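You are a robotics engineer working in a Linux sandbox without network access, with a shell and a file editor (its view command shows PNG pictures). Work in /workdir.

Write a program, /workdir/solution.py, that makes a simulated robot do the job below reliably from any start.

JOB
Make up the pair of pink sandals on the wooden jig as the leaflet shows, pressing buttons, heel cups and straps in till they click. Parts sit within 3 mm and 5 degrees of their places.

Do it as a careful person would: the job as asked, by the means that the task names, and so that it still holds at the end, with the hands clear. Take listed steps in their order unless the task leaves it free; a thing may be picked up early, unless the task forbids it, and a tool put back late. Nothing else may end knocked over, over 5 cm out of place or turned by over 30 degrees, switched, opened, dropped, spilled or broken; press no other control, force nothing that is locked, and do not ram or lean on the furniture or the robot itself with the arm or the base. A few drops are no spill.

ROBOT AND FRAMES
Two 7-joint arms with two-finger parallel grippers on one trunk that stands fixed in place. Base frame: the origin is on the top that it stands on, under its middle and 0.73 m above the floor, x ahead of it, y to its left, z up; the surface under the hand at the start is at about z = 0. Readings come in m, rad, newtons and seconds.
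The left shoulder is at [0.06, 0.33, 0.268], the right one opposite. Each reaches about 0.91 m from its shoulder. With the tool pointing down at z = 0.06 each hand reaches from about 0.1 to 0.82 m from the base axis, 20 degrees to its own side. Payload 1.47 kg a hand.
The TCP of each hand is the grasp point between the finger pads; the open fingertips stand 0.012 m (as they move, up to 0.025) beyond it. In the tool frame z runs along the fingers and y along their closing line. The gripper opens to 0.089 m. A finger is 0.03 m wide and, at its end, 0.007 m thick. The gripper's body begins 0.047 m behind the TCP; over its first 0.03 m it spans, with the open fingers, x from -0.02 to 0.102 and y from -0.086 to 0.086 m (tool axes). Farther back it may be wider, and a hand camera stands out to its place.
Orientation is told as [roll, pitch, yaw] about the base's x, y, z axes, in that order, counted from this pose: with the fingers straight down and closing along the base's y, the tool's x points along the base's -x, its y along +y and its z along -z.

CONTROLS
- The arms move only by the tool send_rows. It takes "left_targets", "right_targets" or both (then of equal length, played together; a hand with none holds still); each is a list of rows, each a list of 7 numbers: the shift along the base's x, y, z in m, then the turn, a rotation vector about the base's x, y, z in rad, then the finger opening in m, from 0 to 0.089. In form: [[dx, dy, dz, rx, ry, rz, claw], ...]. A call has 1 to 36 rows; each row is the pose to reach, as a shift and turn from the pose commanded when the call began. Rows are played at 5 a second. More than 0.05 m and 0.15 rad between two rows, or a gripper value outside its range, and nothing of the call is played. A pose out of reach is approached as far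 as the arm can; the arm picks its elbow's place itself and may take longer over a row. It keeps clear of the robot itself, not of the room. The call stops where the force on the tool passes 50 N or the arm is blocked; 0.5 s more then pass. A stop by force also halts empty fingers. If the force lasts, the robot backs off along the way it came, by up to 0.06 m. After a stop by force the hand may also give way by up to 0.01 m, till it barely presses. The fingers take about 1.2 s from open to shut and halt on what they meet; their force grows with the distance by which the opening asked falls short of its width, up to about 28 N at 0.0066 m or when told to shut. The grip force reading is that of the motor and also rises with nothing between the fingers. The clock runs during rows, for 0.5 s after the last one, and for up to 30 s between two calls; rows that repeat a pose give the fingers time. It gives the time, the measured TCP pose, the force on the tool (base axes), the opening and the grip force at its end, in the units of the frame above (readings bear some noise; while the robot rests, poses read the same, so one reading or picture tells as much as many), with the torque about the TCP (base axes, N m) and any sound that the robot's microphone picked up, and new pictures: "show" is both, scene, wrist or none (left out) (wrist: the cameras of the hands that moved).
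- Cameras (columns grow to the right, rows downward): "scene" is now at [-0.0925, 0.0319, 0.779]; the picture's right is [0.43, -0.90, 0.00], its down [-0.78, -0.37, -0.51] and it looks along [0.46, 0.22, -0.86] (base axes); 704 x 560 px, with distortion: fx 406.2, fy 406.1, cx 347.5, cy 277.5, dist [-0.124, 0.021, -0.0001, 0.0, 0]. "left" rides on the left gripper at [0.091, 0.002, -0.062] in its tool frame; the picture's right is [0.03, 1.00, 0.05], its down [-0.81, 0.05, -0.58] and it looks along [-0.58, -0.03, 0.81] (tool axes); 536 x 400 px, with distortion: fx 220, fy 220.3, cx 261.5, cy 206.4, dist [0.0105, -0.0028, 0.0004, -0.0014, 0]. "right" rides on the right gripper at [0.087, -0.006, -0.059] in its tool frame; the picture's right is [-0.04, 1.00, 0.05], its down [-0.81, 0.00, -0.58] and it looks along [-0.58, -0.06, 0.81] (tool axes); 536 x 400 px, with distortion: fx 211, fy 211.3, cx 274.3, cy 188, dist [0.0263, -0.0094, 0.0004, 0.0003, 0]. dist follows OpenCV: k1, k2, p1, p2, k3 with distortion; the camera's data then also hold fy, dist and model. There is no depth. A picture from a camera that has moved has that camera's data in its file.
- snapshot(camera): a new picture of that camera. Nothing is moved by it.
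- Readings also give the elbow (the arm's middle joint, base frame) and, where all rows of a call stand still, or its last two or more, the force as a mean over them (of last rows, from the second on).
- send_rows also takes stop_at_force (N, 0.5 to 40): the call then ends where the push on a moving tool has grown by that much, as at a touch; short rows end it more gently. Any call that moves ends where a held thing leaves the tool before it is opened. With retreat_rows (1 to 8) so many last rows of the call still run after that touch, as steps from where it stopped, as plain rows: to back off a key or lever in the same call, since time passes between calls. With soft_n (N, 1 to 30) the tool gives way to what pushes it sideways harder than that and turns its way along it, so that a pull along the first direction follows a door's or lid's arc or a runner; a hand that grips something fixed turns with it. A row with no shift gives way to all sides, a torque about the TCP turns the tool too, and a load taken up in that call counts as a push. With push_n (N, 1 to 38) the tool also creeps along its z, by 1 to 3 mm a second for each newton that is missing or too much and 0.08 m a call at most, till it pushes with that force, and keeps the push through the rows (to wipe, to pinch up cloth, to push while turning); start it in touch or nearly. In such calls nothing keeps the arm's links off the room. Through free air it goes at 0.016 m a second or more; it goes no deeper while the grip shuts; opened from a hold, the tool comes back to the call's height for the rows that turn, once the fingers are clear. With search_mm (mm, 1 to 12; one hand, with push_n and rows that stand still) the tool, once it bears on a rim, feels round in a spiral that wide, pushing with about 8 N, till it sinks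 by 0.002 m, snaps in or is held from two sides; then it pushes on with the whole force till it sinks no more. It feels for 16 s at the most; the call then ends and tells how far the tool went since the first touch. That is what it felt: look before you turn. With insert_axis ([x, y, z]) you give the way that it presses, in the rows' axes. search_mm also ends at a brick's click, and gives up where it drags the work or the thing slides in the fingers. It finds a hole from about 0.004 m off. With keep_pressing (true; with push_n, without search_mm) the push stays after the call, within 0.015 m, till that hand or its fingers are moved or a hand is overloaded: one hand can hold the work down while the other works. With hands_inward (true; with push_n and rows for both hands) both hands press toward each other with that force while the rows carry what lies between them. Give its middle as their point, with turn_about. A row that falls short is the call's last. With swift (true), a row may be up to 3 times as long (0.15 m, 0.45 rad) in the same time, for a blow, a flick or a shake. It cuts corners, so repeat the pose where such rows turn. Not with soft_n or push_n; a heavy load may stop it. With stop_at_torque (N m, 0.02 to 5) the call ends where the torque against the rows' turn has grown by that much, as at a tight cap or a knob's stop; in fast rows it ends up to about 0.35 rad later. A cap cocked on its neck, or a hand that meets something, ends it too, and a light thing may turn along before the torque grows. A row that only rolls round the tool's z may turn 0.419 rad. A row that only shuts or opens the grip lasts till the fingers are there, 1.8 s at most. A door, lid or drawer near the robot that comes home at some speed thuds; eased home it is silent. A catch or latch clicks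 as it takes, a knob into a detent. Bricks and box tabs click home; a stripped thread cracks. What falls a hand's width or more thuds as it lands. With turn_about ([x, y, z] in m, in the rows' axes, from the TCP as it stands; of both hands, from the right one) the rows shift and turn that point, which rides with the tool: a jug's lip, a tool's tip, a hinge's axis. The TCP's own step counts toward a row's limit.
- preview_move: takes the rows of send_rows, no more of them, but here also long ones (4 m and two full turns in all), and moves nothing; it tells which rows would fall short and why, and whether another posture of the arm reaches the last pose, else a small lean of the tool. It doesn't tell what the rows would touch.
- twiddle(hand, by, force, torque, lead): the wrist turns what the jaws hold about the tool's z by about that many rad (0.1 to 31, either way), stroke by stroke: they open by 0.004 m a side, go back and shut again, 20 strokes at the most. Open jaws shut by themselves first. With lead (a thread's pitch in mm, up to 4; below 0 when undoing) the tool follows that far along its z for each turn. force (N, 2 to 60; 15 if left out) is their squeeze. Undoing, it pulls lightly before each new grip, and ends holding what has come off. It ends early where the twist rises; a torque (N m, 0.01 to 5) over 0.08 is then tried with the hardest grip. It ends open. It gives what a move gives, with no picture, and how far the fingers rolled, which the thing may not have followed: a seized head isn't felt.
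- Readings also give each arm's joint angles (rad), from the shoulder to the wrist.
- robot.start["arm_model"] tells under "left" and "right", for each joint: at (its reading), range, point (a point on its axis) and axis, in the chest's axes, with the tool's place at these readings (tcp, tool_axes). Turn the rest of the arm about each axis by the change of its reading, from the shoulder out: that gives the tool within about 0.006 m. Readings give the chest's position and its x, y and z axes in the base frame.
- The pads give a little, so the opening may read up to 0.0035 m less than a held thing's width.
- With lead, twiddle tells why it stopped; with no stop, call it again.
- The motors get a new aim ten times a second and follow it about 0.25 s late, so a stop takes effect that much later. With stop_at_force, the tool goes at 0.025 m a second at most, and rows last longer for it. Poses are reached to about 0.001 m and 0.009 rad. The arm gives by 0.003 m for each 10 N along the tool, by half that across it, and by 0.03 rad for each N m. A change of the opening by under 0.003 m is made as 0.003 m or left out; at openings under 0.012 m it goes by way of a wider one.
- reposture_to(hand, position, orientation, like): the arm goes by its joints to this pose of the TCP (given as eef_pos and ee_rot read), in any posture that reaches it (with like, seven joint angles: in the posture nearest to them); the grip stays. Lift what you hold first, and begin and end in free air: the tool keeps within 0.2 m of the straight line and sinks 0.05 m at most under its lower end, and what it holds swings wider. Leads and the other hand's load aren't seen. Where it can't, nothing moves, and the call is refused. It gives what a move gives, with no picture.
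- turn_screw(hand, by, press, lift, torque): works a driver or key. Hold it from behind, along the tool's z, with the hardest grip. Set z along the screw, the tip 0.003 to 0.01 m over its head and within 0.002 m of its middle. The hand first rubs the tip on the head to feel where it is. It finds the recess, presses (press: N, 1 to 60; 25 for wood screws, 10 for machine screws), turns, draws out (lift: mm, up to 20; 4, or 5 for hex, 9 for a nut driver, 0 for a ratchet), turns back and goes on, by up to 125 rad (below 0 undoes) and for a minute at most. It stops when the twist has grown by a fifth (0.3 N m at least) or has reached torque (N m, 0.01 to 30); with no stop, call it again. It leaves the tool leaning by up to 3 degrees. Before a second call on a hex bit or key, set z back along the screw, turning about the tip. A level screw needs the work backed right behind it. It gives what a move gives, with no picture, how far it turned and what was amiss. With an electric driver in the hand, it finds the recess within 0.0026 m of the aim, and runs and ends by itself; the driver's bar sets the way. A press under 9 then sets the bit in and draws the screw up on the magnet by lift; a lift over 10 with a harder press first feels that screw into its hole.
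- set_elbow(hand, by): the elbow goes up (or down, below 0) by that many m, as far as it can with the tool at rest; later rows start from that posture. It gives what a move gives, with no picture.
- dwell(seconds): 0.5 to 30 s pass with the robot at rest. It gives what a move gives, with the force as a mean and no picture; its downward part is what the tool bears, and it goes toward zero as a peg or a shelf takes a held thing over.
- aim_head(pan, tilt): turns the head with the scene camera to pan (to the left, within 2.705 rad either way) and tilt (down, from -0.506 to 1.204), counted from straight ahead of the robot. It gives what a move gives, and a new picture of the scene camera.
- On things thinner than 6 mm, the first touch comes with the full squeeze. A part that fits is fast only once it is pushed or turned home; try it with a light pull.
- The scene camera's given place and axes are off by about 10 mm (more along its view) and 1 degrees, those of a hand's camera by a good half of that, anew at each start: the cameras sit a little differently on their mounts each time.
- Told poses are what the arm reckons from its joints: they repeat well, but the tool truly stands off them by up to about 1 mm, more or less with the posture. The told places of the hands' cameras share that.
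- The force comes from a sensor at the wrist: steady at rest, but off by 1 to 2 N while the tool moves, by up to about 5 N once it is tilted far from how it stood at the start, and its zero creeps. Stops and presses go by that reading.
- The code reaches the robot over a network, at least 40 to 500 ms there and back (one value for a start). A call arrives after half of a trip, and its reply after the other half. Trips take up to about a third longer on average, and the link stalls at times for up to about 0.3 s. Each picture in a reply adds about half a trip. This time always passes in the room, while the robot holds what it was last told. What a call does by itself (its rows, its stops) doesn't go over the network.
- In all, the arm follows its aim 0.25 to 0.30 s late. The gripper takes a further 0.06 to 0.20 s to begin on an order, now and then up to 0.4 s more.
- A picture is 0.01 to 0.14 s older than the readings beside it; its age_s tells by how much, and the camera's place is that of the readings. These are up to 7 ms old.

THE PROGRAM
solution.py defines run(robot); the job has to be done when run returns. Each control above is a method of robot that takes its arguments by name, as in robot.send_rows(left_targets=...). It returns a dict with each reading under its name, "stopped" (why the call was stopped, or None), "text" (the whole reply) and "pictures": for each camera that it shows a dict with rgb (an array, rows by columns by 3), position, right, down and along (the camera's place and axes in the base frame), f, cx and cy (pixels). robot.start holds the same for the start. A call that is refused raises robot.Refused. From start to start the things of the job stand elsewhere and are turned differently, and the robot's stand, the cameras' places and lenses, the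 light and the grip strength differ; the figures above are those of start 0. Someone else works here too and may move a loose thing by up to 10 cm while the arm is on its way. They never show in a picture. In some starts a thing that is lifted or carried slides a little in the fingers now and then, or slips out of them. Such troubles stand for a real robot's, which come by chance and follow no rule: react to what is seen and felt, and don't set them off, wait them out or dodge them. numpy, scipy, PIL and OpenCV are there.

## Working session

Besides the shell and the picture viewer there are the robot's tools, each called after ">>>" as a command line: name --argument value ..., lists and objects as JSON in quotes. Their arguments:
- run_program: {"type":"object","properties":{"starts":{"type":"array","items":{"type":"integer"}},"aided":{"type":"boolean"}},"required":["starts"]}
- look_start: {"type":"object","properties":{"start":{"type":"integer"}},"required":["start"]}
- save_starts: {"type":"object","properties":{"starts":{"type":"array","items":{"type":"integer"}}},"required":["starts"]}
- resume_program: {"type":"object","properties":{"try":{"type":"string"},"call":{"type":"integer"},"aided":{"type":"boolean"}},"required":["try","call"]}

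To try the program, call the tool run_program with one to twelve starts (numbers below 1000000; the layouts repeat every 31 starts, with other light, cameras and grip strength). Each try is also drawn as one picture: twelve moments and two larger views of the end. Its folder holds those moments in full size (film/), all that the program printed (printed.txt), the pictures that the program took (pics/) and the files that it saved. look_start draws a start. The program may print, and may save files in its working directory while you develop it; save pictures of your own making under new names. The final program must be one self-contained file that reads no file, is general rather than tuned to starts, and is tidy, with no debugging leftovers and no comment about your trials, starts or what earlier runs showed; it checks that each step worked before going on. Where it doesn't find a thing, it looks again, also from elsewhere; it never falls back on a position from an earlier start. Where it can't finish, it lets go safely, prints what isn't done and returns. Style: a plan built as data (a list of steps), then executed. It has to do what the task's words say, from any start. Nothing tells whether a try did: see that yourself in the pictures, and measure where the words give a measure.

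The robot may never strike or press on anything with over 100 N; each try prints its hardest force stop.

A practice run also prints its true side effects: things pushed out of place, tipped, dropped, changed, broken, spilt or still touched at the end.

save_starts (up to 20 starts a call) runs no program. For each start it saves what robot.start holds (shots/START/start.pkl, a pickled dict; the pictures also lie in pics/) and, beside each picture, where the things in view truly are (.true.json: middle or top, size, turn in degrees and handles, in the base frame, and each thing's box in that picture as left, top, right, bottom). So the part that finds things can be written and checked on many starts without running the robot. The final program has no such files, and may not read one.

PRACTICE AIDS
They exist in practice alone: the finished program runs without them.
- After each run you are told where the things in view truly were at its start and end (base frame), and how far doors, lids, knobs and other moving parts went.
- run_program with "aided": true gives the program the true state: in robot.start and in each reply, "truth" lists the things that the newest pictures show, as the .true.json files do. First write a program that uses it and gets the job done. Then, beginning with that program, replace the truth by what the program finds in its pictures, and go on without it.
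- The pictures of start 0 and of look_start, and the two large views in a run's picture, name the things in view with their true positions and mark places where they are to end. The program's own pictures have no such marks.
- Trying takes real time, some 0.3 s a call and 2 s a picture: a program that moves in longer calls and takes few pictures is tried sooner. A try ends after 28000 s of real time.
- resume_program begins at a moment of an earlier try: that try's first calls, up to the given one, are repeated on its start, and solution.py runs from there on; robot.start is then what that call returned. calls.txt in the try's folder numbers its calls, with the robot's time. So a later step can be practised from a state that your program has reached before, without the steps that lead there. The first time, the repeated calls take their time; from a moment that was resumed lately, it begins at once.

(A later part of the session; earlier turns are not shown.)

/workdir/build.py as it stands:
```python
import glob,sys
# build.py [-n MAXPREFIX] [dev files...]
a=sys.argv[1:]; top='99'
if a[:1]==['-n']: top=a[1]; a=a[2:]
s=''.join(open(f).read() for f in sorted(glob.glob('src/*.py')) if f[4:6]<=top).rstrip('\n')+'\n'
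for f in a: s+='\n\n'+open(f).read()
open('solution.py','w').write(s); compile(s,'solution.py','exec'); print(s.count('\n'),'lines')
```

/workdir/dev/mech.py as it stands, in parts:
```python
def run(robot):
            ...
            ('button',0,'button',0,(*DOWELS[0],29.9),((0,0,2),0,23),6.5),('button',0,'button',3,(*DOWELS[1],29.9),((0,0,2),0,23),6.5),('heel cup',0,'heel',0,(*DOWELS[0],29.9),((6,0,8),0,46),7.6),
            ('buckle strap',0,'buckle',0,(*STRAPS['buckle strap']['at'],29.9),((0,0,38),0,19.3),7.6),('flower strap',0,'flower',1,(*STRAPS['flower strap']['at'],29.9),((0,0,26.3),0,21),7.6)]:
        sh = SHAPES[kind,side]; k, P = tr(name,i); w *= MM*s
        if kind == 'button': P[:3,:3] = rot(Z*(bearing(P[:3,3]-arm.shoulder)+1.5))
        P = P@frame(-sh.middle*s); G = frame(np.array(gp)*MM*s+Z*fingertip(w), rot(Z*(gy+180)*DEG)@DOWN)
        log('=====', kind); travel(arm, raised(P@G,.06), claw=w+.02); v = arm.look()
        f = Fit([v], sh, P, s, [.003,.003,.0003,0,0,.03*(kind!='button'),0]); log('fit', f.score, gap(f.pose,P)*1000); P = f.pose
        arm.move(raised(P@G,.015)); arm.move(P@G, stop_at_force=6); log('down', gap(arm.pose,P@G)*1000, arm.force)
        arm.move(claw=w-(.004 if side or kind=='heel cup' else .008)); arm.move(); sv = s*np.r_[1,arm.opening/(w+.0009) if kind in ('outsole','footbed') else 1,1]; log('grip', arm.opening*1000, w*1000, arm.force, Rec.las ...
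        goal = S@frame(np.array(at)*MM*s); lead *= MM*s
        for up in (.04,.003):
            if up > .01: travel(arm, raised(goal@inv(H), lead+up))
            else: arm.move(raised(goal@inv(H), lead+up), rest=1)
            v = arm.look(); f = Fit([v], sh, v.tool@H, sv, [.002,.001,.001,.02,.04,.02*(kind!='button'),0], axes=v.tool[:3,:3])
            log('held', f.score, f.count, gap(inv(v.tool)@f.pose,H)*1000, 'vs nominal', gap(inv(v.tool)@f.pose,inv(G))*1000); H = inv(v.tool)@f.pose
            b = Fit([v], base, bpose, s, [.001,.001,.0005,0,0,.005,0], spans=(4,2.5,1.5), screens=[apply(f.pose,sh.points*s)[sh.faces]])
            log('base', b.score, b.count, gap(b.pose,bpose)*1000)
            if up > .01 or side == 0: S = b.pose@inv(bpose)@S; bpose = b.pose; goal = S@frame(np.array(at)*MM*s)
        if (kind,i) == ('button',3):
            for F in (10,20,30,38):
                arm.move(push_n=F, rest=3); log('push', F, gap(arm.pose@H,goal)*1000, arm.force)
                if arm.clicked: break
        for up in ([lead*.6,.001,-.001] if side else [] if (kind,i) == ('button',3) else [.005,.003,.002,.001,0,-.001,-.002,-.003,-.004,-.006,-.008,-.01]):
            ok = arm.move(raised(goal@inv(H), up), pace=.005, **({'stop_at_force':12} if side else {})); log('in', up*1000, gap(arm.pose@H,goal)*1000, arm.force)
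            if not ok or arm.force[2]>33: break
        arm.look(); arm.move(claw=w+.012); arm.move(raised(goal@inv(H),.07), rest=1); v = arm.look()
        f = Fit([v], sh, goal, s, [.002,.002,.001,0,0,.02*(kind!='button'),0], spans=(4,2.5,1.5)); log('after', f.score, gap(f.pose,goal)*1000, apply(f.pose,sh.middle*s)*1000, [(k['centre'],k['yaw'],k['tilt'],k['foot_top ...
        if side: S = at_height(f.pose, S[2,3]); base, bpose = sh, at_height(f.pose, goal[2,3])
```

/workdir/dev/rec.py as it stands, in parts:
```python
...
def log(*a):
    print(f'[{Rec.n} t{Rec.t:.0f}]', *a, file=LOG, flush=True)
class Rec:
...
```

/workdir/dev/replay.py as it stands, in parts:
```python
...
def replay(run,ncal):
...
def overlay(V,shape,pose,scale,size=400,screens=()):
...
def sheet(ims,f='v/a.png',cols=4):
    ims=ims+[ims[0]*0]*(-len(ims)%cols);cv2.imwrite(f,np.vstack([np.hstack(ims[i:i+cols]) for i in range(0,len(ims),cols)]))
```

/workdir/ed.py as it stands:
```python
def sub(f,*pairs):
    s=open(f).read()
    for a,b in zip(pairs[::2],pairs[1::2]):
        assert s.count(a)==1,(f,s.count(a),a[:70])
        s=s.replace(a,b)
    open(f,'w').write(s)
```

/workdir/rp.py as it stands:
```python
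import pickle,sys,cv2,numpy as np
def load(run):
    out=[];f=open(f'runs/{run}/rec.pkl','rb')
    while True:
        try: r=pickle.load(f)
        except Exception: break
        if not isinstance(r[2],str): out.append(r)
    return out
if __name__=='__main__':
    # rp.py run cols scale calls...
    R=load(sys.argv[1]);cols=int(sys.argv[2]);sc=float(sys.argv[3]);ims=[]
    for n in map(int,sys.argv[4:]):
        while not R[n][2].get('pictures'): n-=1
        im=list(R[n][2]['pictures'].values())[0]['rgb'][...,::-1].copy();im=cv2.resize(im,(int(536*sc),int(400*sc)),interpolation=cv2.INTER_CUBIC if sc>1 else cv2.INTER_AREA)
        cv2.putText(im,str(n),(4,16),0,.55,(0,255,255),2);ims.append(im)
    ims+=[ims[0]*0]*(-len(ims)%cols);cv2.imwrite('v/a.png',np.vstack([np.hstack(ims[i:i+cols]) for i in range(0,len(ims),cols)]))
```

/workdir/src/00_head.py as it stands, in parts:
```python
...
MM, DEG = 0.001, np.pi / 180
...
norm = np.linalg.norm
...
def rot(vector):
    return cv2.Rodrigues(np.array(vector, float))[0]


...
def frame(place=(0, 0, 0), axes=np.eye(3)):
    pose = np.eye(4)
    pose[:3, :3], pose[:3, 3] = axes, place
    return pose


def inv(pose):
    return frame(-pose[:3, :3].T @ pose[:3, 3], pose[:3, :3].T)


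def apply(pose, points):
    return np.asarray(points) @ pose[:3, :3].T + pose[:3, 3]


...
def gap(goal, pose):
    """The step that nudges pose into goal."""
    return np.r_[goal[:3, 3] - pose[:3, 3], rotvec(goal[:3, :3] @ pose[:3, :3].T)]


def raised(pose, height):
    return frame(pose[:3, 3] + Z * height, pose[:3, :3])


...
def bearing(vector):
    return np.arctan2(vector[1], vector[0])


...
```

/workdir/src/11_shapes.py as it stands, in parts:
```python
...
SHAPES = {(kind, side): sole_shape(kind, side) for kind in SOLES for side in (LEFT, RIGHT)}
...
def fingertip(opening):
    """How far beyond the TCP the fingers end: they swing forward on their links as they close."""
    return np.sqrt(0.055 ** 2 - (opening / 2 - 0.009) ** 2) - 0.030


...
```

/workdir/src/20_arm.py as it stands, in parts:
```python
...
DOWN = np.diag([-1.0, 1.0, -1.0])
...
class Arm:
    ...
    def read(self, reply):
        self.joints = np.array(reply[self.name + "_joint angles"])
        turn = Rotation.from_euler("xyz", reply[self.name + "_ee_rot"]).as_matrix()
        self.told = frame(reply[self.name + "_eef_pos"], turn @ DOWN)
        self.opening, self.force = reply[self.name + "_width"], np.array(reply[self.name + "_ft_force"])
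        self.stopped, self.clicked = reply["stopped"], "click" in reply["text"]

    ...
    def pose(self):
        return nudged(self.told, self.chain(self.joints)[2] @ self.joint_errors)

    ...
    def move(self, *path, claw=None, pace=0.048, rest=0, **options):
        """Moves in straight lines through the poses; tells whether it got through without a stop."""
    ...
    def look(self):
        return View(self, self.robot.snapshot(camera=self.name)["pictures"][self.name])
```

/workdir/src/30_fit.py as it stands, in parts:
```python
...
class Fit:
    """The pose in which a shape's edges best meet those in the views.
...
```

```bash
cd /workdir && cat $(ls -d runs/*_start27 | tail -1)/log.txt | grep -v "travel True" | cut -c1-190 | sed 's/  */ /g'
```

```text
[21 t25] > left hand would fall short: row 13, 14, 15, 16, 17, 18, 19, 20, 21, 22 (row 13: the arm would meet the robot's body; short by 0.006 m and 1.728 rad; another posture of the arm r
[24 t34] travel False dt 8.8 [ 0.7 -0.12 0.1 3.93 3.09 0.21] q [ 0.78 -0.34 0.01 2.23 0. 1.24 -2.62] want [ 0.79 -0.33 -0. 2.22 -0. 1.25 -2.62]
[40 t54] cal 0.9352421760559082 219 [(array([-2.81, 5.09, 3.2 , -1.55, 0.47, 8.39]), array([ 0.39, 0.7 , 0.06, 0.15, 0.16, -0.75, -0.01])), (array([ 0.88, 1.61, 2.94, -7.64, -2.78,
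[40 t54] jig 0.7601319845742421 [463.19 247.26 -5.88] 178.52177103206282 [ 84.3 0.72 31.88 1000. ]
[40 t54] ===== outsole
[41 t54] > left hand would fall short: row 24, 25, 26 (row 24: joint 2, 7 at its end (1 is at the shoulder); short by 0.004 m and 1.658 rad; another posture of the arm reaches the last pos
[44 t62] travel False dt 8.4 [ 0.3 0.74 0.01 -0.91 -2.88 -3.39] q [-0.34 -0.05 0.01 2.59 -0. 0.61 -0.68] want [-0.33 -0.05 -0. 2.59 0. 0.6 -0.69]
[45 t62] fit 0.8003185336739796 [ 0.61 -0.64 -0.34 0. 0. 0.34]
[47 t64] down [-0.25 0.2 0.84 0.59 1.95 3.06] [ 0.2 -0.2 0.3]
[49 t67] grip 51.4 55.086717918465105 [-0.1 0. 1.7] 1.7
[52 t70] held 0.8327227480605138 314 [-0.52 -1.1 0.02 2.28 -1.45 -2.9 ] vs nominal [-0.18 -0.93 1.31 2.4 0.58 0.16]
[52 t70] base 0.7345302756356781 208 [-0.06 0.72 -0.05 0. 0. -2.97]
[54 t71] held 0.8090342086516416 314 [-0.01 0.01 -0.05 -1.6 0.01 0.08] vs nominal [-0.19 -0.93 1.25 0.8 0.59 0.24]
[54 t71] base 0.6793631419068051 150 [-0.83 -0.15 -0.36 0. 0. 0.98]
[55 t72] in 7.344895722462013 [-0.62 -0.2 7.65 2.03 -2.95 4.67] [ 0.2 -0.1 -0.7]
[56 t74] in 1.0 [-0.42 -0.1 1.35 2.03 -2.95 4.67] [ 0.1 -0.5 -0.2]
[57 t74] in -1.0 [-0.32 -0. -0.15 2.03 -2.95 4.67] [-0.7 0.3 0.2]
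[61 t77] after 0.7517996285732048 [ 0.26 -1.4 0.03 0. 0. 2.55] [477.54 306.11 26.96] [([0.477, 0.307, 0.027], -13.0, 0, [0.009, 0.046])]
[61 t77] ===== midsole
[65 t86] fit 0.9675473365105391 [ 0.54 -0.31 -0.24 0. 0. 4.72]
[67 t89] down [-0.34 0.22 0.61 0.36 4.43 -0.28] [0.2 0.2 0.2]
[69 t92] grip 55.9 55.086717918465105 [-0.1 0.1 0.4] 16.8
[71 t93] > stopped in row 5 (left hand): the held thing left the tool; the commanded pose is now the measured one
[72 t93] held 0.026315419182555914 235 [ 0.89 0.05 0.2 0.96 56.23 -3.59] vs nominal [ 0.41 -0.11 1.01 0.53 51.81 -3.86]
[72 t93] base 0.8693685025403238 122 [-0.66 0.5 -0.13 0. 0. 0.07]
[74 t99] held 0.06002049192533742 230 [ 0.27 0.99 0.63 -2.29 -31.4 18.5 ] vs nominal [ 0.68 0.88 1.64 -2.18 20.41 14.58]
[74 t99] base 0.0 0 [0. 0. 0. 0. 0. 0.]
[75 t100] in 17.138090019078028 [-0.05 -0. 16.56 3.15 4.2 -2.4 ] [0. 0. 0.4]
[76 t102] in 1.0 [-0.17 -0.2 0.36 3.14 4.2 -2.4 ] [-0.1 0. 0.1]
[77 t102] in -1.0 [-0.62 -0.21 -0.69 2.81 2.23 -2.39] [ 0.1 -0.2 0.2]
[81 t105] after 0.01876117293592696 [ 2.44 -0.78 -0.66 0. 0. 0.53] [479.32 305.83 22.57] [([0.303, 0.004, 0.001], 170.0, 0, [-0.006, 0.008])]
[81 t105] ===== footbed
[84 t109] fit 0.9476139948713064 [ 0.93 -0.68 -0.26 0. 0. 6.29]
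[86 t111] down [-0.05 0.06 -0.42 1.86 4.65 -2.53] [-0.1 -0.1 0.4]
[88 t113] grip 52.900000000000006 55.086717918465105 [1.1 0.1 1.7] 4.6
[91 t117] held 0.7328105300661253 373 [-0.29 -0.9 0.48 5.4 -2.24 6.12] vs nominal [-0.39 -0.83 0.58 -1.48 -4.25 2.59]
[91 t117] base 0.0 0 [0. 0. 0. 0. 0. 0.]
[93 t118] held 0.8176939609041781 374 [ 0.03 -0.04 0.06 3.05 -0.88 0.32] vs nominal [-0.36 -0.88 0.65 1.58 -5.14 2.9 ]
[93 t118] base 0.0 0 [0. 0. 0. 0. 0. 0.]
[94 t120] in 9.181119653077516 [ 0.09 -0.1 10.07 2.95 -2.37 -3.14] [-0.7 -0.2 2.9]
[95 t121] in 1.0 [ 0.33 -0.21 1.41 2.6 -4.34 -3.13] [ 0.3 -0.4 0.3]
[96 t122] in -1.0 [-0.61 -0.48 -0.33 2.95 -2.37 -2.14] [-0.3 0.3 0.1]
[100 t124] after 0.7217145661497335 [ -4.21 0.82 -10.59 0. 0. -2.54] [475.11 306.65 23.66] [([0.475, 0.307, 0.023], -13.0, 0, [0.018, 0.027])]
[100 t124] ===== button
[103 t131] fit 0.7230652354792702 [ 1.17 -0.61 -0.03 0. 0. 0. ]
[105 t134] down [-0.26 -0.04 -0.37 -0.16 0.01 2.92] [ 0.4 -0.2 0.3]
[107 t137] grip 23.7 23.462861335642543 [ 0.2 -0.3 0.3] 27.3
[110 t144] held 0.8694820431520301 22 [ 0.03 -0.68 0.02 -0.2 0.93 -0. ] vs nominal [ 0.01 -0.28 -0.45 -0.27 1.07 2.92]
[110 t144] base 0.2239490066066095 315 [-0.07 1.91 -0.28 0. 0. 8.67]
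[112 t145] held 0.8933150122206459 22 [-0.15 -0.21 0.06 0.93 1.85 0. ] vs nominal [-0.13 -0.49 -0.39 0.66 2.91 2.92]
[112 t145] base 0.19078197316687728 288 [ 1.6 0.22 -0.42 0. 0. 6.2 ]
[113 t147] in 5.0 [-0.76 0.28 6.65 2.87 1.58 -0.39] [-2.9 0.4 4.7]
[114 t148] in 3.0 [-1.02 0.14 6.15 1.34 3.95 -1.38] [-5.3 -1.5 8.7]
[115 t149] in 2.0 [ 0.48 0.31 3.65 3.77 -3.73 -0.38] [-2. 0.2 7.8]
[116 t150] in 1.0 [ 0.48 0.31 3.55 3.77 -3.73 -0.38] [-3.4 0.1 10.4]
[117 t151] in 0 [ 0.58 0.21 3.55 3.77 -3.73 -0.38] [-4.5 0.1 12.9]
[118 t152] in -1.0 [ 0.68 0.21 3.55 3.77 -3.73 -0.38] [-5.7 0.2 15.3]
[119 t153] in -2.0 [ 0.78 0.21 3.45 3.77 -3.73 -0.38] [-6.9 0.4 18. ]
[120 t154] in -3.0 [ 0.98 0.21 3.45 3.77 -3.73 -0.38] [-8.3 0.3 20.2]
[121 t155] in -4.0 [ 1.08 0.21 2.75 3.77 -3.73 -0.38] [-8.5 0.4 21.7]
[122 t155] in -6.0 [ 1.45 0.39 1.75 3.14 -6.66 -0.37] [-6.5 -0.9 22.4]
[123 t156] in -8.0 [ 1.95 0.29 -0.35 3.14 -6.66 -0.37] [-6.2 -0.8 21.7]
[124 t157] in -10.0 [ 2.45 0.29 -2.25 3.14 -6.66 -0.37] [-6.6 -0.9 22. ]
[128 t162] after 0.8312811504878058 [-0.72 0.63 0.12 0. 0. 0. ] [417.97 322.74 43.1 ] [([0.42, 0.322, 0.047], -146.0, 0, [0.042, 0.052]), ([0.182, 0.265, -0.001], 148.0, 0, [-0.00
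[128 t162] ===== button
[131 t166] fit 0.7137603359484185 [ 0.16 -1.03 -0.02 0. 0. 0. ]
[133 t170] down [-0.34 0.5 0.14 -0.07 0.09 -1.21] [ 0.1 0. -0.1]
[135 t173] grip 23.3 23.462861335642543 [ 0. -0.1 0.1] 24.6
[138 t177] held 0.5674724905185612 22 [ 0.47 -0.57 0.16 -3.06 3.08 -0. ] vs nominal [ 0.17 -0.14 0.29 -3.13 3.17 -1.21]
[138 t177] base 0.1414568403089185 197 [ 0.66 -0.78 -0.05 0. 0. -1.3 ]
[140 t179] held 0.9564455384252148 22 [ 0.02 -0.3 0.06 -0.01 -1.85 -0. ] vs nominal [ 0.19 -0.44 0.35 -3.14 1.31 -1.22]
[140 t179] base 0.200467341859301 217 [ 0.05 -2.13 -0.15 0. 0. -2.66]
[141 t180] push 10 [ 0.4 1.6 3.95 -3.13 -0.16 0.54] [-2. -0.4 8.6]
[142 t182] > heard: snap
[142 t182] push 20 [ 0.22 1.25 2.55 -1.18 -0.59 0.54] [-6.9 1.8 19.6]
[143 t183] push 30 [ 1.27 1.04 -1.05 -1.62 -2.55 -0.46] [-7.2 0.7 24.8]
[144 t185] push 38 [ 3.63 0.51 -11.04 -2.93 -8.41 0.54] [-4. 0.2 26.8]
[148 t188] after 0.9505191060555126 [-1.64 1.25 0.39 0. 0. 0. ] [493.89 303.8 43.18] [([0.42, 0.322, 0.047], -146.0, 0, [0.042, 0.052]), ([0.182, 0.265, -0.001], 148.0, 0, [-0.00
[148 t188] ===== heel cup
[151 t196] fit 0.6507005132422978 [-0.28 -0.07 0.06 0. 0. -5.51]
[153 t198] down [ 0.51 -0.4 -0.55 0.11 -0.84 3.35] [ 0.1 -0.1 0.4]
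[155 t201] grip 45.900000000000006 46.92572267128509 [ 0.1 -0.3 0.3] 10.2
[158 t208] held 0.6161612008659088 172 [-0.52 -0.31 -0.1 -9.81 23.31 -0.86] vs nominal [ -1.22 -0.58 -0.45 -10.05 22.55 4.49]
[158 t208] base 0.20630033574673282 309 [ 0.89 2.02 -0.3 0. 0. -0.01]
[160 t209] held 0.5609141977425859 172 [ 0.69 -0.01 -0.95 -5. 13.92 7.38] vs nominal [ -0.53 -0.59 -1.4 -15.1 36.44 11.89]
[160 t209] base 0.204542726720064 311 [-0.56 1. -0.36 0. 0. -0.18]
[161 t210] in 5.0 [ 0.73 -0.22 5.02 -3.55 -3.1 5.61] [ 0.1 -0.3 0.2]
[162 t211] in 3.0 [ 0.7 0.47 2.65 -1.18 -1.56 3.54] [-0.1 -0.2 0.3]
[163 t212] in 2.0 [ 0.56 -0.14 1.94 -1.58 -3.53 3.54] [0.2 0. 0.3]
[164 t213] in 1.0 [ 0.76 -0.04 0.74 -1.58 -3.54 3.54] [ 0.1 -0.2 0.4]
[165 t214] in 0 [ 0.66 -0.14 0.74 -1.58 -3.54 3.54] [ 0. -0.2 0.1]
[166 t215] in -1.0 [ 0.66 0.17 -0.36 -1.58 -3.55 3.54] [ 0.3 -0.1 0. ]
[167 t216] in -2.0 [ 0.94 -0.25 -1.06 -5.49 -2.75 3.68] [-1. -0.3 3.3]
[168 t217] in -3.0 [ 1.46 -0.27 -1.36 -5.69 -3.74 5.68] [-1.3 0.4 4.3]
[169 t218] in -4.0 [ 1.87 -0.48 -1.56 -6.67 -3.54 3.71] [-2.6 1.6 7.9]
[170 t219] in -6.0 [ 1.72 -0.55 -2.85 -8.41 -2.19 5.79] [-4.6 0.3 12.6]
[171 t220] in -8.0 [ 2.49 -0.58 -4.82 -6.06 -0.66 5.72] [-2.2 0.8 12.5]
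[172 t220] in -10.0 [ 2.42 -0.45 -6.32 -5.28 -1.86 5.69] [-3.1 1. 12.6]
[176 t224] after 0.6416758328554001 [ 3.21 -1.39 -2.22 0. 0. 5.72] [423.56 320.96 49.03] [([0.422, 0.321, 0.048], -11.0, 1, [0.027, 0.07]), ([0.54, -0.114, 0.016], 164.0, 0, [-0.006,
[176 t224] ===== buckle strap
[179 t227] fit 0.7410297215496711 [ 0.62 -0.45 -0.02 0. 0. -5.47]
[181 t229] down [ 0.26 -0.37 -0.09 -1.65 -0.55 8.34] [0. 0. 0.3]
[183 t232] grip 20.400000000000002 19.688401033821787 [0.3 0.1 0.1] 23.1
[186 t239] held 0.6868277874675235 107 [-0.38 -0.6 0.26 5.19 -5.23 2.99] vs nominal [-0.74 -0.67 0.27 4.66 -6.14 6.33]
[186 t239] base 0.2603688805169683 187 [ 1.19 -1.18 -0.05 0. 0. -4.19]
[188 t241] held 0.7137836703757291 105 [ -0.1 0.17 -0.37 -0.51 -10.19 1.53] vs nominal [ -0.83 -0.51 -0.1 4.12 -16.32 7.89]
[188 t241] base 0.251318537463798 169 [ 0.28 -0.08 -0.09 0. 0. -0.71]
[189 t242] in 5.0 [ 0.3 -0.05 5.55 3.9 -2.51 0.75] [ 0.2 -0.2 0. ]
[190 t243] in 3.0 [ 0.37 -0.02 3.15 4.33 -0.56 0.75] [ 0. -0.1 0.1]
[191 t244] in 2.0 [ 0.6 0.05 2.35 3.9 -2.51 0.75] [-0.1 0.1 0.1]
[192 t245] in 1.0 [ 0.4 -0.15 1.25 3.9 -2.51 0.75] [ 0. -0.1 0.3]
[193 t246] in 0 [ 0.3 -0.25 0.05 3.9 -2.51 0.75] [0.2 0.1 0.1]
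[194 t246] in -1.0 [ 0.49 -0.14 -1.15 3.9 -2.51 0.75] [ 0.4 -0.2 0.1]
[195 t247] in -2.0 [ 0.49 -0.04 -2.05 3.91 -2.51 0.75] [ 0.1 -0.1 0.5]
[196 t248] in -3.0 [ 0.39 -0.04 -2.15 3.91 -2.51 0.75] [ 0.1 -0.1 0.3]
[197 t249] in -4.0 [ 0.77 -0.17 -2.25 1.95 -2.08 0.72] [-0.3 -0.1 3. ]
[198 t250] in -6.0 [ 0.82 -0.21 -2.35 2.81 1.82 0.71] [-2.5 0.2 7.3]
[199 t251] in -8.0 [ 1.11 -0.12 -2.35 4.21 3.56 0.73] [-4.6 0.3 11.7]
[200 t252] in -10.0 [ 1.32 -0.31 -2.25 2.81 1.82 0.71] [-5.2 1. 15.4]
[204 t255] after 0.31383614906303237 [-1.95 -0.96 0.26 0. 0. 6.94] [470.96 311.47 56.11] [([0.455, 0.315, 0.046], -17.0, 57, [0.022, 0.07]), ([0.484, -0.039, 0.026], -13.0, 0, [-0.0
[204 t255] ===== flower strap
[207 t259] fit 0.6421254034802308 [ 0.47 -0.38 -0.01 0. 0. -5.69]
[209 t263] down [ 0.6 -0.49 0.13 -2.4 -1.34 1.66] [ 0.3 -0.2 0.2]
[211 t266] grip 21.5 21.42261252384754 [0.3 0.2 0.2] 27.0
[213 t268] > stopped in row 9 (left hand): the held thing left the tool; the commanded pose is now the measured one
[214 t268] held 0.041389007280109934 103 [ 0.75 -0.05 0.16 -0.39 -9.88 -0.28] vs nominal [ -0.17 -0.56 0.5 1.63 -11.74 1.38]
[214 t268] base 0.18968597789889516 208 [-0.86 -2.74 -0.6 0. 0. -3.53]
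[216 t271] held 0.07402899400774961 100 [-0.15 -0.77 -0.08 -1.37 3.14 -3.33] vs nominal [-0.32 -1.34 0.42 0.25 -8.61 -1.94]
[216 t271] base 0.40527421946436276 129 [-0.65 0.73 0.01 0. 0. 0.61]
[217 t272] in 5.0 [ 0.34 0. 5.03 0.25 -0.37 1.47] [ 0.4 -0.3 -0.2]
[218 t273] in 3.0 [ 0.34 0.2 3.03 0.25 -0.37 1.47] [ 0.1 -0.2 0. ]
[219 t274] in 2.0 [ 0.44 0.1 1.83 0.25 -0.37 1.47] [ 0.4 -0.2 0.4]
[220 t275] in 1.0 [ 0.34 0.3 0.63 0.25 -0.37 1.47] [ 0. 0. -0.1]
[221 t276] in 0 [ 0.14 0.1 -0.47 0.26 -0.37 1.47] [0.2 0. 0.1]
[222 t276] in -1.0 [ 0.14 0.1 -0.37 0.25 -0.37 1.47] [0.1 0.2 0. ]
[223 t277] in -2.0 [ 0.34 0.4 -1.27 0.26 -0.37 1.47] [ 0.3 -0.1 0. ]
[224 t278] in -3.0 [ 0.23 0.01 -2.27 0.26 -0.37 1.47] [0. 0. 0.]
[225 t279] in -4.0 [-0.07 0.21 -3.57 0.26 -0.37 1.47] [ 0.3 -0.1 0.2]
[226 t280] in -6.0 [ 0.23 0.11 -5.97 0.26 -0.37 1.47] [0.1 0. 0.1]
[227 t281] in -8.0 [ 0.23 0.11 -8.07 0.26 -0.37 1.47] [ 0. -0.1 0.3]
[228 t282] in -10.0 [ 0.38 0.1 -10.17 0.04 -1.34 1.48] [ 0. -0.1 -0.1]
[232 t284] after 0.029841864781431332 [0.18 0.91 0.01 0. 0. 1.66] [519.48 296.7 49.71] [([0.741, 0.479, 0.005], 164.0, 88, [-0.007, 0.016]), ([0.553, 0.112, 0.005], -32.0, 88, [-0.007,
```

```bash
cd /workdir
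python3 - <<'E'
import ed,re
s=open('dev/mech.py').read()
a=s.index("        if (kind,i) == ('button',3):"); b=s.index("        f = Fit([v], sh, goal, s, [.002,.002,.001")
s=s[:a]+"""        if side:
            for up in [lead*.6,.001,-.0015]:
                ok = arm.move(raised(goal@inv(H), up), pace=.005, stop_at_force=12); log('in', up*1000, gap(arm.pose@H,goal)*1000, arm.force)
        else:
            for F in (3,6):
                arm.move(push_n=F, rest=5); log('push', F, gap(arm.pose@H,goal)*1000, arm.force)
        here = arm.pose@H
        arm.move(claw=w+.012); arm.move(raised(goal@inv(H),.04), rest=1); v = arm.look()
        if not side:
            f = Fit([v], sh, here, s, [.002,.002,.002,.02,.02,.02*(kind!='button'),0], spans=(4,2.5,1.5)); log('before', f.score, gap(f.pose,goal)*1000, [(k['centre'],k['yaw'],k['tilt'],k['foot_top_z']) for k in Rec.truth if name in k['name'] and norm(k['centre']-goal[:3,3])<.03])
            cw, px, top = {'button':(0,0,9.7),'heel cup':(.034*s,13,31.8),'buckle strap':(0,0,44.5),'flower strap':(0,0,33.6)}[kind]
            g = goal@frame(np.array([px,0,top])*MM*s+Z*fingertip(cw), rot(Z*np.pi)@DOWN)
            arm.move(raised(g,.015), claw=cw); arm.move(rest=3); arm.move(raised(g,.005))
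            for F in (3,6,9,12,15,18,22,26,30,34,38):
                arm.move(push_n=F, rest=4); log('press', F, gap(arm.pose,g)[:3]*1000, arm.force)
            arm.move(raised(g,.015)); arm.move(raised(g,.04), claw=.07, rest=3); v = arm.look()
"""+s[b:]
s=s.replace("for k in Rec.truth if name in k['name']])","for k in Rec.truth if name in k['name'] and norm(k['centre']-goal[:3,3])<.03])").replace("(.004 if side or kind=='heel cup' else .008)","(.006 if kind=='footbed' else .008)")
open('dev/mech.py','w').write(s)
E
python3 build.py dev/rec.py dev/mech.py
```

```text
719 lines
```

>>> run_program --starts '[58]' --aided true

```text
start 58: the program ran to its end; ended at 413 s after 268 calls; force stops 0; side effects: none; picture: runs/008_start58/film.png
truly, at the start (base frame, m): left black outsole middle [0.433, 0.44, 0.013], turned -23.0 degrees; left cork midsole middle [0.298, 0.004, 0.001], turned 167.0 degrees; left cream footbed middle [0.48, 0.616, -0.001], turned -26.0 degrees; right black outsole middle [0.291, 0.101, 0.013], turned -23.0 degrees; right cork midsole middle [0.458, 0.529, 0.001], turned 163.0 degrees; right cream footbed middle [0.278, -0.098, -0.001], turned 10.0 degrees; teal cushion button middle [0.3, 0.461, -0.001], turned -19.0 degrees; teal cushion button middle [0.182, 0.265, -0.001], turned 148.0 degrees; pink heel cup middle [0.583, 0.416, 0.02], turned -13.0 degrees; pink buckle strap middle [0.607, 0.497, 0.026], turned -13.0 degrees; pink flower strap middle [0.741, 0.479, 0.005], turned 164.0 degrees; teal cushion button middle [0.314, 0.189, -0.001], turned 161.0 degrees; teal cushion button middle [0.261, 0.294, -0.001], turned 139.0 degrees; pink heel cup middle [0.54, -0.114, 0.016], turned 164.0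 degrees; pink buckle strap middle [0.484, -0.039, 0.026], turned -13.0 degrees; pink flower strap middle [0.463, -0.129, 0.02], turned -13.0 degrees
truly, at the end (base frame, m): left black outsole middle [0.476, 0.309, 0.027], turned -13.0 degrees; left cork midsole middle [0.475, 0.308, 0.025], turned -14.0 degrees; left cream footbed middle [0.475, 0.308, 0.036], turned -14.0 degrees; right black outsole middle [0.291, 0.101, 0.013], turned -23.0 degrees; right cork midsole middle [0.458, 0.529, 0.001], turned 163.0 degrees; right cream footbed middle [0.278, -0.098, -0.001], turned 10.0 degrees; teal cushion button middle [0.207, 0.439, -0.001], turned -16.0 degrees; teal cushion button middle [0.182, 0.265, -0.001], turned 148.0 degrees; pink heel cup middle [0.424, 0.321, 0.062], turned -16.0 degrees; pink buckle strap middle [0.455, 0.311, 0.05], turned 169.0 degrees; pink flower strap middle [0.741, 0.479, 0.005], turned 164.0 degrees; teal cushion button middle [0.314, 0.189, -0.001], turned 161.0 degrees; teal cushion button middle [0.494, 0.305, 0.046], turned 54.0 degrees; pink heel cup middle [0.54, -0.114, 0.016], turned 164.0 degrees; pink buckle strap middle [0.484, -0.039, 0.026], turned -13.0 degrees; pink flower strap middle [0.499, 0.304, 0.055], turned -7.0 degrees
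```

```bash
cd /workdir && cat $(ls -d runs/*_start58 | tail -1)/log.txt | grep -v "travel True\| down \| fit " | cut -c1-210 | sed 's/  */ /g'
```

```text
[21 t27] > left hand would fall short: row 13, 14, 15, 16, 17, 18, 19, 20, 21, 22 (row 13: the arm would meet the robot's body; short by 0.006 m and 1.728 rad; another posture of the arm reaches the last pose
[24 t36] travel False dt 9.4 [-0. 0.08 0.4 -1.93 0.51 -3.8 ] q [ 0.77 -0.33 0.02 2.22 0.01 1.25 -2.62] want [ 0.79 -0.33 -0. 2.22 0. 1.25 -2.62]
[40 t58] cal 0.946805477142334 259 [(array([-1.47, 2.24, -0.37, 8.73, 1.38, 0.2 ]), array([ 1.39, 1.01, -0.47, 0.76, 0.7 , -1.14, 0.01])), (array([ 0.15, 6.73, 5.52, 5.4 , 5.4 , -2.78]), array([ 0.5
[40 t58] jig 0.7718445514202388 [462.41 248.82 -5.07] 178.41969322307025 [ 85.42 -0.74 31.07 1000. ]
[40 t58] ===== outsole
[41 t58] > left hand would fall short: row 24, 25, 26 (row 24: joint 2, 7 at its end (1 is at the shoulder); short by 0.003 m and 1.658 rad; another posture of the arm reaches the last pose)
[44 t67] travel False dt 9.1 [ 0.18 -0.37 -0.49 -0.06 -2.32 -4.37] q [-0.36 -0.05 0.03 2.58 0. 0.61 -0.68] want [-0.33 -0.05 -0. 2.59 -0. 0.6 -0.69]
[49 t73] grip 48.800000000000004 55.05521962311882 [0.8 0.8 1.5] 4.2
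[52 t76] held 0.765357401680906 270 [-0. -0.9 0.59 -3.15 -6.92 -8.86] vs nominal [-0.07 -0.76 1.39 -2.56 -4.58 -5.34]
[52 t76] base 0.7565586527860841 174 [-0.1 -0.17 -0.1 0. 0. -1.84]
[54 t77] held 0.7528861989587893 267 [-0.19 -0.02 -0.14 2.5 3.65 -0.4 ] vs nominal [-0.26 -0.78 1.25 -0.07 -0.92 -5.75]
[54 t77] base 0.7460425337266321 128 [-0.24 -0.13 -0.16 0. 0. 0.06]
[55 t79] in 7.3406959497491755 [-0.25 0.57 7.53 -1.71 -5.31 6.08] [ 0.7 -0.1 -1. ]
[56 t80] in 1.0 [-0.26 0.57 1.33 -1.69 -5.31 6.08] [ 0.3 -0.2 -1.2]
[57 t81] in -1.5 [ 0.04 0.57 -0.17 -1.69 -5.31 6.08] [0.2 0.1 0. ]
[60 t84] after 0.8084992808332236 [ 0.32 0.42 -0.12 0. 0. 2.75] [476.62 308.59 27.55] [([0.477, 0.308, 0.027], -13.0, 0, [0.009, 0.046])]
[60 t84] ===== midsole
[68 t100] grip 55.9 55.05521962311882 [ 0.2 -0.3 0. ] 27.7
[72 t110] held 0.5545423254165373 216 [ 0.13 0.35 -0.05 -3.75 -1.37 -4.77] vs nominal [-0.09 -0.44 0.58 -1.05 -2.52 -3.8 ]
[72 t110] base 0.0 0 [0. 0. 0. 0. 0. 0.]
[74 t111] held 0.3746131756716301 219 [ 0.09 -0.27 -0.56 4.47 6.92 -4.98] vs nominal [ 0. -0.71 0.02 3.41 4.4 -8.78]
[74 t111] base 0.0 0 [0. 0. 0. 0. 0. 0.]
[75 t113] in 17.128290549414743 [-0.18 0.53 17.26 -6.07 1.27 8.4 ] [ 0.3 -0.1 -0.6]
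[76 t115] in 1.0 [-0.21 0.43 1.86 -6.04 1.28 8.41] [ 0.1 -0.5 -1. ]
[77 t116] in -1.5 [ 0.05 0.22 0.59 -0.5 -1.78 6.38] [ 0.1 -0.9 0.5]
[80 t119] after 0.7454746296867484 [ 0.27 -0.33 0.29 0. 0. 4.36] [476.89 308.27 24.39] [([0.477, 0.308, 0.025], -13.0, 0, [0.018, 0.031])]
[80 t119] ===== footbed
[87 t128] grip 51.2 55.05521962311882 [ 0.3 -0.3 0.1] 5.9
[90 t132] held 0.8104219005216603 324 [ 0.36 -1.12 -0.19 6.61 1.55 -11.16] vs nominal [ 0.49 -0.69 0.9 7.14 -2.23 -5.4 ]
[90 t132] base 0.0 0 [0. 0. 0. 0. 0. 0.]
[92 t134] held 0.8852253321463636 324 [ 0.02 -0.01 0.01 1.81 0.02 0.12] vs nominal [ 0.51 -0.7 0.91 8.95 -2.2 -5.29]
[92 t134] base 0.0 0 [0. 0. 0. 0. 0. 0.]
[93 t135] in 9.17586993718647 [-0.04 0.36 10.09 -6.34 -3.19 8.48] [ 1.1 -0.5 0.2]
[94 t137] in 1.0 [-0.15 0.19 1.79 -5.34 -3.36 8.49] [ 0.4 -0.4 -0.1]
[95 t138] in -1.5 [ 0.05 0.14 0.19 -3.36 -3.7 8.5 ] [-1.4 -0.8 3.9]
[98 t140] after 0.9042319634560019 [ 0.27 0.02 1.28 0. 0. 12.21] [477.16 308.29 36.39] [([0.477, 0.308, 0.036], -12.0, 0, [0.031, 0.041])]
[98 t140] ===== button
[105 t153] grip 16.0 23.44944539503209 [ 0.6 -0.2 -0.1] 0.0
[108 t160] held 0.1447760923733163 13 [-0.42 -0. -0.09 -0.02 1.76 0. ] vs nominal [-0.23 0.1 0.53 2.44 2.2 5.81]
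[108 t160] base 0.9081209717254172 294 [-0.16 -0.03 1.31 0. 0. -0.07]
[110 t162] held 0.07391634731030397 14 [ 0.43 -0. 0.09 -0.03 -1.74 -0. ] vs nominal [0.2 0.1 0.62 2.41 0.46 5.81]
[110 t162] base 0.8814128036919688 217 [-0.16 -0.02 -0.11 0. 0. 0.66]
[111 t164] push 3 [-0.06 -0.19 1.99 -1.19 0.28 7.74] [ 0.5 -0.3 -0.5]
[112 t166] push 6 [ 0.53 0.24 -4.01 -0.19 0.09 9.74] [-2. -0.7 5.6]
[115 t170] before 0.0 [ 0.53 0.24 -4.01 -0.19 0.09 9.74] []
[119 t176] press 3 [-0.51 -0.15 -4.06] [ 0.3 -0.5 -0.2]
[120 t178] press 6 [-0.42 -0.35 -8.56] [-0.2 -0.4 2. ]
[121 t180] press 9 [ -0.52 -0.85 -12.16] [-2.8 -0.7 7.1]
[122 t182] press 12 [ -0.63 -0.25 -12.86] [-4. -2. 11.1]
[123 t183] press 15 [ -0.43 -0.05 -13.26] [-5.9 -0.1 14.4]
[124 t185] press 18 [ 0.07 -0.25 -13.56] [-8.3 -0.6 18.9]
[125 t187] press 22 [ 0.17 -0.15 -13.86] [-8.6 0.6 22.4]
[126 t189] press 26 [ 0.17 -0.05 -14.06] [-10.9 0.5 26.8]
[127 t191] press 30 [ 0.07 0.15 -14.16] [-13.5 -0.2 32.4]
[128 t192] press 34 [ 0.07 0.45 -14.16] [-14.3 0.5 33.5]
[129 t194] press 38 [ 0.37 0.55 -14.36] [-14.9 0.3 37.3]
[132 t197] after 0.00022246250876528867 [ 0.01 0.01 -0. 0. 0. 0. ] [418.83 321.16 45.74] []
[132 t197] ===== button
[139 t209] grip 23.099999999999998 23.44944539503209 [ 0.3 -0.3 -0.4] 24.2
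[142 t214] held 0.9751609553228628 23 [-1.23 0.36 -0.29 0.73 0.05 0. ] vs nominal [-2.02 -0.17 0.58 1.84 5.93 1.21]
[142 t214] base 0.7979054910946209 196 [ 0.76 -0.41 -0.08 0. 0. -6.08]
[144 t215] held 0.9693412269624898 23 [ 0.1 0.05 -0.1 0.47 -9.74 0. ] vs nominal [-1.92 -0.12 0.48 2.3 -3.81 1.23]
[144 t215] base 0.8415045120316129 218 [-0.11 -0.2 0.05 0. 0. -4.66]
[145 t218] push 3 [-0.44 0.56 3.77 0.9 13.12 7.8 ] [-1.5 -0.7 3. ]
[146 t220] push 6 [-0.32 0.6 3.18 2.51 15.84 7.8 ] [-4.7 0.2 6.9]
[149 t222] before 0.8858644373776853 [-0.22 0.27 1.44 2.58 13.04 7.8 ] [([0.496, 0.305, 0.047], 54.0, 0, [0.042, 0.052])]
[153 t229] press 3 [0.18 0.4 0.94] [-0.9 -0.1 2.4]
[154 t230] press 6 [0.18 0.3 0.84] [-2.5 0.8 6.7]
[155 t232] press 9 [0.18 0.2 0.84] [-3.5 1. 9. ]
[156 t234] press 12 [0.18 0.1 0.74] [-4.6 1.7 11.4]
[157 t236] press 15 [0.18 0. 0.75] [-5.5 2.1 13.9]
[158 t238] press 18 [0.18 0. 0.65] [-7.1 2.8 18. ]
[159 t239] press 22 [ 0.18 -0.1 0.64] [-8.2 3.5 20.6]
[160 t241] > heard: snap
[160 t241] press 26 [ 0.08 0.3 -0.35] [-9.9 4.4 25.2]
[161 t243] press 30 [ 0.18 0.2 -0.45] [-12.5 5.7 32. ]
[162 t245] press 34 [ 0.18 0.11 -0.45] [-13.6 6.1 34.2]
[163 t247] press 38 [ 0.18 0.1 -0.45] [-14.7 6.7 36.6]
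[166 t249] after 0.7961727738018303 [-0.94 -0.1 -0.15 0. 0. 0. ] [494.7 304.2 45.57] [([0.495, 0.304, 0.046], 54.0, 0, [0.041, 0.051])]
[166 t249] ===== heel cup
[173 t262] grip 46.1 46.89889079006418 [ 0.4 -0.6 0.3] 20.8
[176 t270] held 0.6779225091066378 161 [-0.16 -0.16 -0.21 2.91 0.12 -6.06] vs nominal [-0.97 0.03 -0.92 -2.07 -7.17 -5.86]
[176 t270] base 0.9012100317656933 311 [ 0.07 0.59 0.28 0. 0. -3.24]
[178 t271] held 0.6533760080440004 162 [ 0.92 0.03 -0.69 0.32 -5.78 -1.08] vs nominal [ -0.05 0.05 -1.6 -1.74 -12.94 -6.95]
[178 t271] base 0.8454818650784268 264 [-0.19 -0.15 -0.28 0. 0. -0.25]
[179 t274] push 3 [ 1.56 -0.11 7.36 2.98 2.53 4.53] [-0.1 -0.7 1.1]
[180 t276] push 6 [ 1.77 -0.21 7.28 2.69 5.66 2.52] [-1.4 -0.6 5.7]
[183 t278] before 0.670395847392381 [ 1.74 0.15 7.03 -8.46 4.72 6.59] [([0.423, 0.322, 0.062], -13.0, 0, [0.041, 0.083])]
[187 t284] press 3 [0.14 0.26 6.39] [-1.2 -0.6 5.8]
[188 t286] press 6 [0.44 0.26 6.39] [-0.6 -0.8 5.3]
[189 t288] press 9 [0.64 0.36 6.39] [-0.2 -1.6 7.6]
[190 t290] press 12 [1.15 0.17 6.2 ] [-1.8 -0.3 12.1]
[191 t292] press 15 [ 1.55 -0.13 6. ] [-2.3 0.4 17.2]
[192 t293] press 18 [ 2.35 -0.33 5.9 ] [-2. -1. 17.4]
[193 t295] press 22 [ 2.85 -0.23 5.7 ] [-1.5 -0.7 18.9]
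[194 t297] press 26 [ 3.65 -0.02 5.7 ] [-3.4 -0.8 25.9]
[195 t299] press 30 [ 4.05 -0.32 5.4 ] [-4.1 -0.3 29.5]
[196 t301] press 34 [ 4.65 -0.32 5.2 ] [-4.4 -1.6 31.8]
[197 t302] press 38 [ 5.45 -0.12 5.21] [-5. -0.6 36.6]
[200 t305] after 0.574106306890822 [2.8 0.79 4.35 0. 0. 0.63] [422.9 322.48 59.18] [([0.426, 0.322, 0.062], -13.0, 0, [0.041, 0.083])]
[200 t305] ===== buckle strap
[207 t315] grip 20.400000000000002 19.677143309744316 [ 0.4 -1. -0.1] 27.7
[209 t323] > stopped in row 34 (left hand): the held thing left the tool; the commanded pose is now the measured one
[210 t323] held 0.12282013537388946 99 [ -0.18 -1.85 0.35 -3.12 -10.64 -4.92] vs nominal [-0.24 -2.12 1.1 -8.38 -7.27 -2.86]
[210 t323] base 0.7392970803001231 203 [ 0.21 0.69 0.21 0. 0. -1.48]
[212 t324] held 0.2983007755209486 90 [-0.84 1.13 -0.22 11.08 10.67 1.27] vs nominal [-1.08 -0.99 0.87 2.69 3.42 -1.59]
[212 t324] base 0.8949363293570795 189 [-0.06 -0.04 -0.03 0. 0. -0.4 ]
[213 t327] push 3 [-1.17 -0.4 11.07 6.47 -9.56 0.15] [ 0. -0.7 2.7]
[214 t329] push 6 [-0.87 -0.6 10.57 6.48 -9.56 0.16] [-1.1 -0.3 6.5]
[217 t332] before 0.24326805777743055 [ -2.95 -0.11 12.01 15.75 -13.76 7.54] [([0.459, 0.312, 0.065], -6.0, 30, [0.035, 0.095])]
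[221 t338] press 3 [-0.01 -0.4 -3.45] [ 0.3 -0.7 0.9]
[222 t340] press 6 [ -0.53 0.12 -14.44] [ 0.4 -0.7 -0.2]
[223 t342] press 9 [ -0.35 -0.25 -34.13] [ 0.4 -0.5 -0.1]
[224 t344] press 12 [ -0.36 -0.24 -37.32] [-6.2 0.3 11.9]
[225 t345] press 15 [ -0.26 -0.24 -37.32] [-7.2 0.4 14.3]
[226 t347] press 18 [ -0.06 -0.24 -37.42] [-8.5 0.5 16.7]
[227 t349] press 22 [ -0.06 -0.24 -37.42] [-11.4 0.8 21.5]
[228 t351] press 26 [ -0.06 -0.14 -37.52] [-14. 0.9 26.1]
[229 t353] press 30 [ 0.04 -0.14 -37.62] [-15.5 1.1 28.7]
[230 t354] press 34 [ 0.04 -0.14 -37.72] [-18.3 1.3 33.7]
[231 t356] press 38 [ 0.04 -0.14 -37.82] [-20.4 1.5 38.2]
[234 t359] after 0.17104203367700865 [-0.78 1.74 0.23 0. 0. 2.38] [470.51 315.25 59.98] [([0.457, 0.313, 0.05], 173.0, 90, [0.041, 0.06])]
[234 t359] ===== flower strap
[241 t371] grip 21.6 21.41036318676843 [ 0.5 -0.7 -0.3] 25.2
[244 t375] held 0.5179251266379447 102 [ -0.87 -0.28 -0.27 0.55 3.21 -14.44] vs nominal [ -0.91 -0.44 0.27 4.36 5.81 -19.91]
[244 t375] base 0.719867195019372 163 [ 0.22 -0.12 -0.08 0. 0. 0.01]
[246 t377] held 0.551318631589277 108 [ -0.24 0.16 -0.48 -3.6 -23.51 -22.03] vs nominal [ -1.15 -0.29 -0.22 1.06 -17.79 -41.9 ]
[246 t377] base 0.6800390904871564 142 [ 0.28 0.07 -0.32 0. 0. -0.05]
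[247 t379] push 3 [-0.25 -0.55 7.35 -3.35 20.86 20.47] [ 0.9 -0.4 2.9]
[248 t381] push 6 [ 0.24 -0.51 6.75 -8.44 21.16 20.43] [-0.2 -0.6 6.5]
[251 t385] before 0.13026480412900796 [ 0.74 0.86 7.16 -6.06 21.18 19.96] [([0.502, 0.303, 0.055], -6.0, 64, [0.036, 0.074])]
[255 t391] press 3 [-1.32 0.04 -5.59] [ 0.7 -1.1 -0.4]
[256 t393] press 6 [ -0.94 0.05 -18.78] [ 0.4 -0.8 -0.4]
[257 t395] press 9 [ 1.05 -0.74 -26.48] [ 2.7 -1.9 4.2]
[258 t397] press 12 [ -0.47 0.18 -37.27] [-0.7 -1.2 8.3]
[259 t398] press 15 [ -0.07 0.08 -38.17] [-3.7 -1.2 14.5]
[260 t400] press 18 [ 0.03 0.18 -38.47] [-5. -1.2 17.1]
[261 t402] press 22 [ 0.63 0.58 -39.07] [-7.1 -1.2 21.3]
[262 t404] press 26 [ 0.83 0.48 -39.17] [-7.2 -0.6 24.9]
[263 t406] press 30 [ 1.03 0.48 -39.37] [-9.3 -0.5 29.2]
[264 t408] press 34 [ 1.13 0.18 -39.37] [-11.4 -0.2 33.3]
[265 t409] press 38 [ 1.43 0.08 -39.57] [-13.3 -0.6 37.5]
[268 t412] after 0.11635005064194948 [-0.13 -0.81 -0.01 0. 0. -4.07] [519.54 298.15 53.79] [([0.499, 0.304, 0.055], -7.0, 64, [0.036, 0.074])]
```

```bash
cd /workdir && cat > t4.py <<'E'
exec(open('dev/replay.py').read())
R,arms,V,cloud=replay('008_start58',12); s=178.5/175
ims=[]
for n,kind,gp,w in((176,'heel cup',(6,0,8),46),(178,'heel cup',(6,0,8),46),(144,'button',(0,0,2),23),(244,'flower strap',(0,0,26.3),21),(246,'flower strap',(0,0,26.3),21)):
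    v=V[n];sh=SHAPES[kind,0];w=w*MM*s
    G=frame(np.array(gp)*MM*s+Z*fingertip(w),rot(Z*180*DEG)@DOWN);P=v.tool@inv(G)
    f=Fit([v],sh,P,s,[.002,.001,.001,.02,.04,.02*(kind!='button'),0],axes=v.tool[:3,:3])
    print(n,f.score,gap(inv(P)@f.pose,np.eye(4))*1000,apply(f.pose,sh.middle*s)*1000,bearing(f.pose[:3,0])/DEG,[(k['centre'],k['yaw'],k['tilt']) for k in v.truth if norm(k['centre']-P[:3,3])<.025])
    ims+=overlay([v],sh,f.pose,s,size=500)
im=V[246].raw.copy();im[V[246].free==0]//=np.array([1,2,2],np.uint8)
ims.append(cv2.resize(im[:,68:468,::-1],(500,500)))
sheet(ims,cols=3)
E
OMP_NUM_THREADS=1 python3 t4.py
```

```text
176 0.6601917546522561 [-0.96 -0.01  0.87  0.78  9.86  5.05] [420.1  321.73 101.39] -12.126749545576338 [([0.421, 0.322, 0.102], -12.0, 0)]
178 0.627228549091784 [-0.41 -0.05  1.5  -0.53  1.84  3.45] [420.99 321.44  65.1 ] -12.745383187420215 [([0.422, 0.322, 0.065], -13.0, 0)]
144 0.9570984519703787 [-1.19  0.08  0.17  0.75 -5.83  0.  ] [496.96 304.85  56.71] -11.896125023328194 [([0.497, 0.305, 0.056], 51.0, 0)]
244 0.5153637089149874 [-1.06  0.41  0.1   1.55  7.43 16.34] [518.38 299.09 102.44] -12.45625405116459 [([0.519, 0.299, 0.103], -8.0, 0)]
246 0.49027449804541856 [-1.17  0.27  0.46  1.53 22.8  20.87] [519.46 298.93  65.63] -12.88407876771308 [([0.52, 0.298, 0.065], -8.0, 0)]
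```

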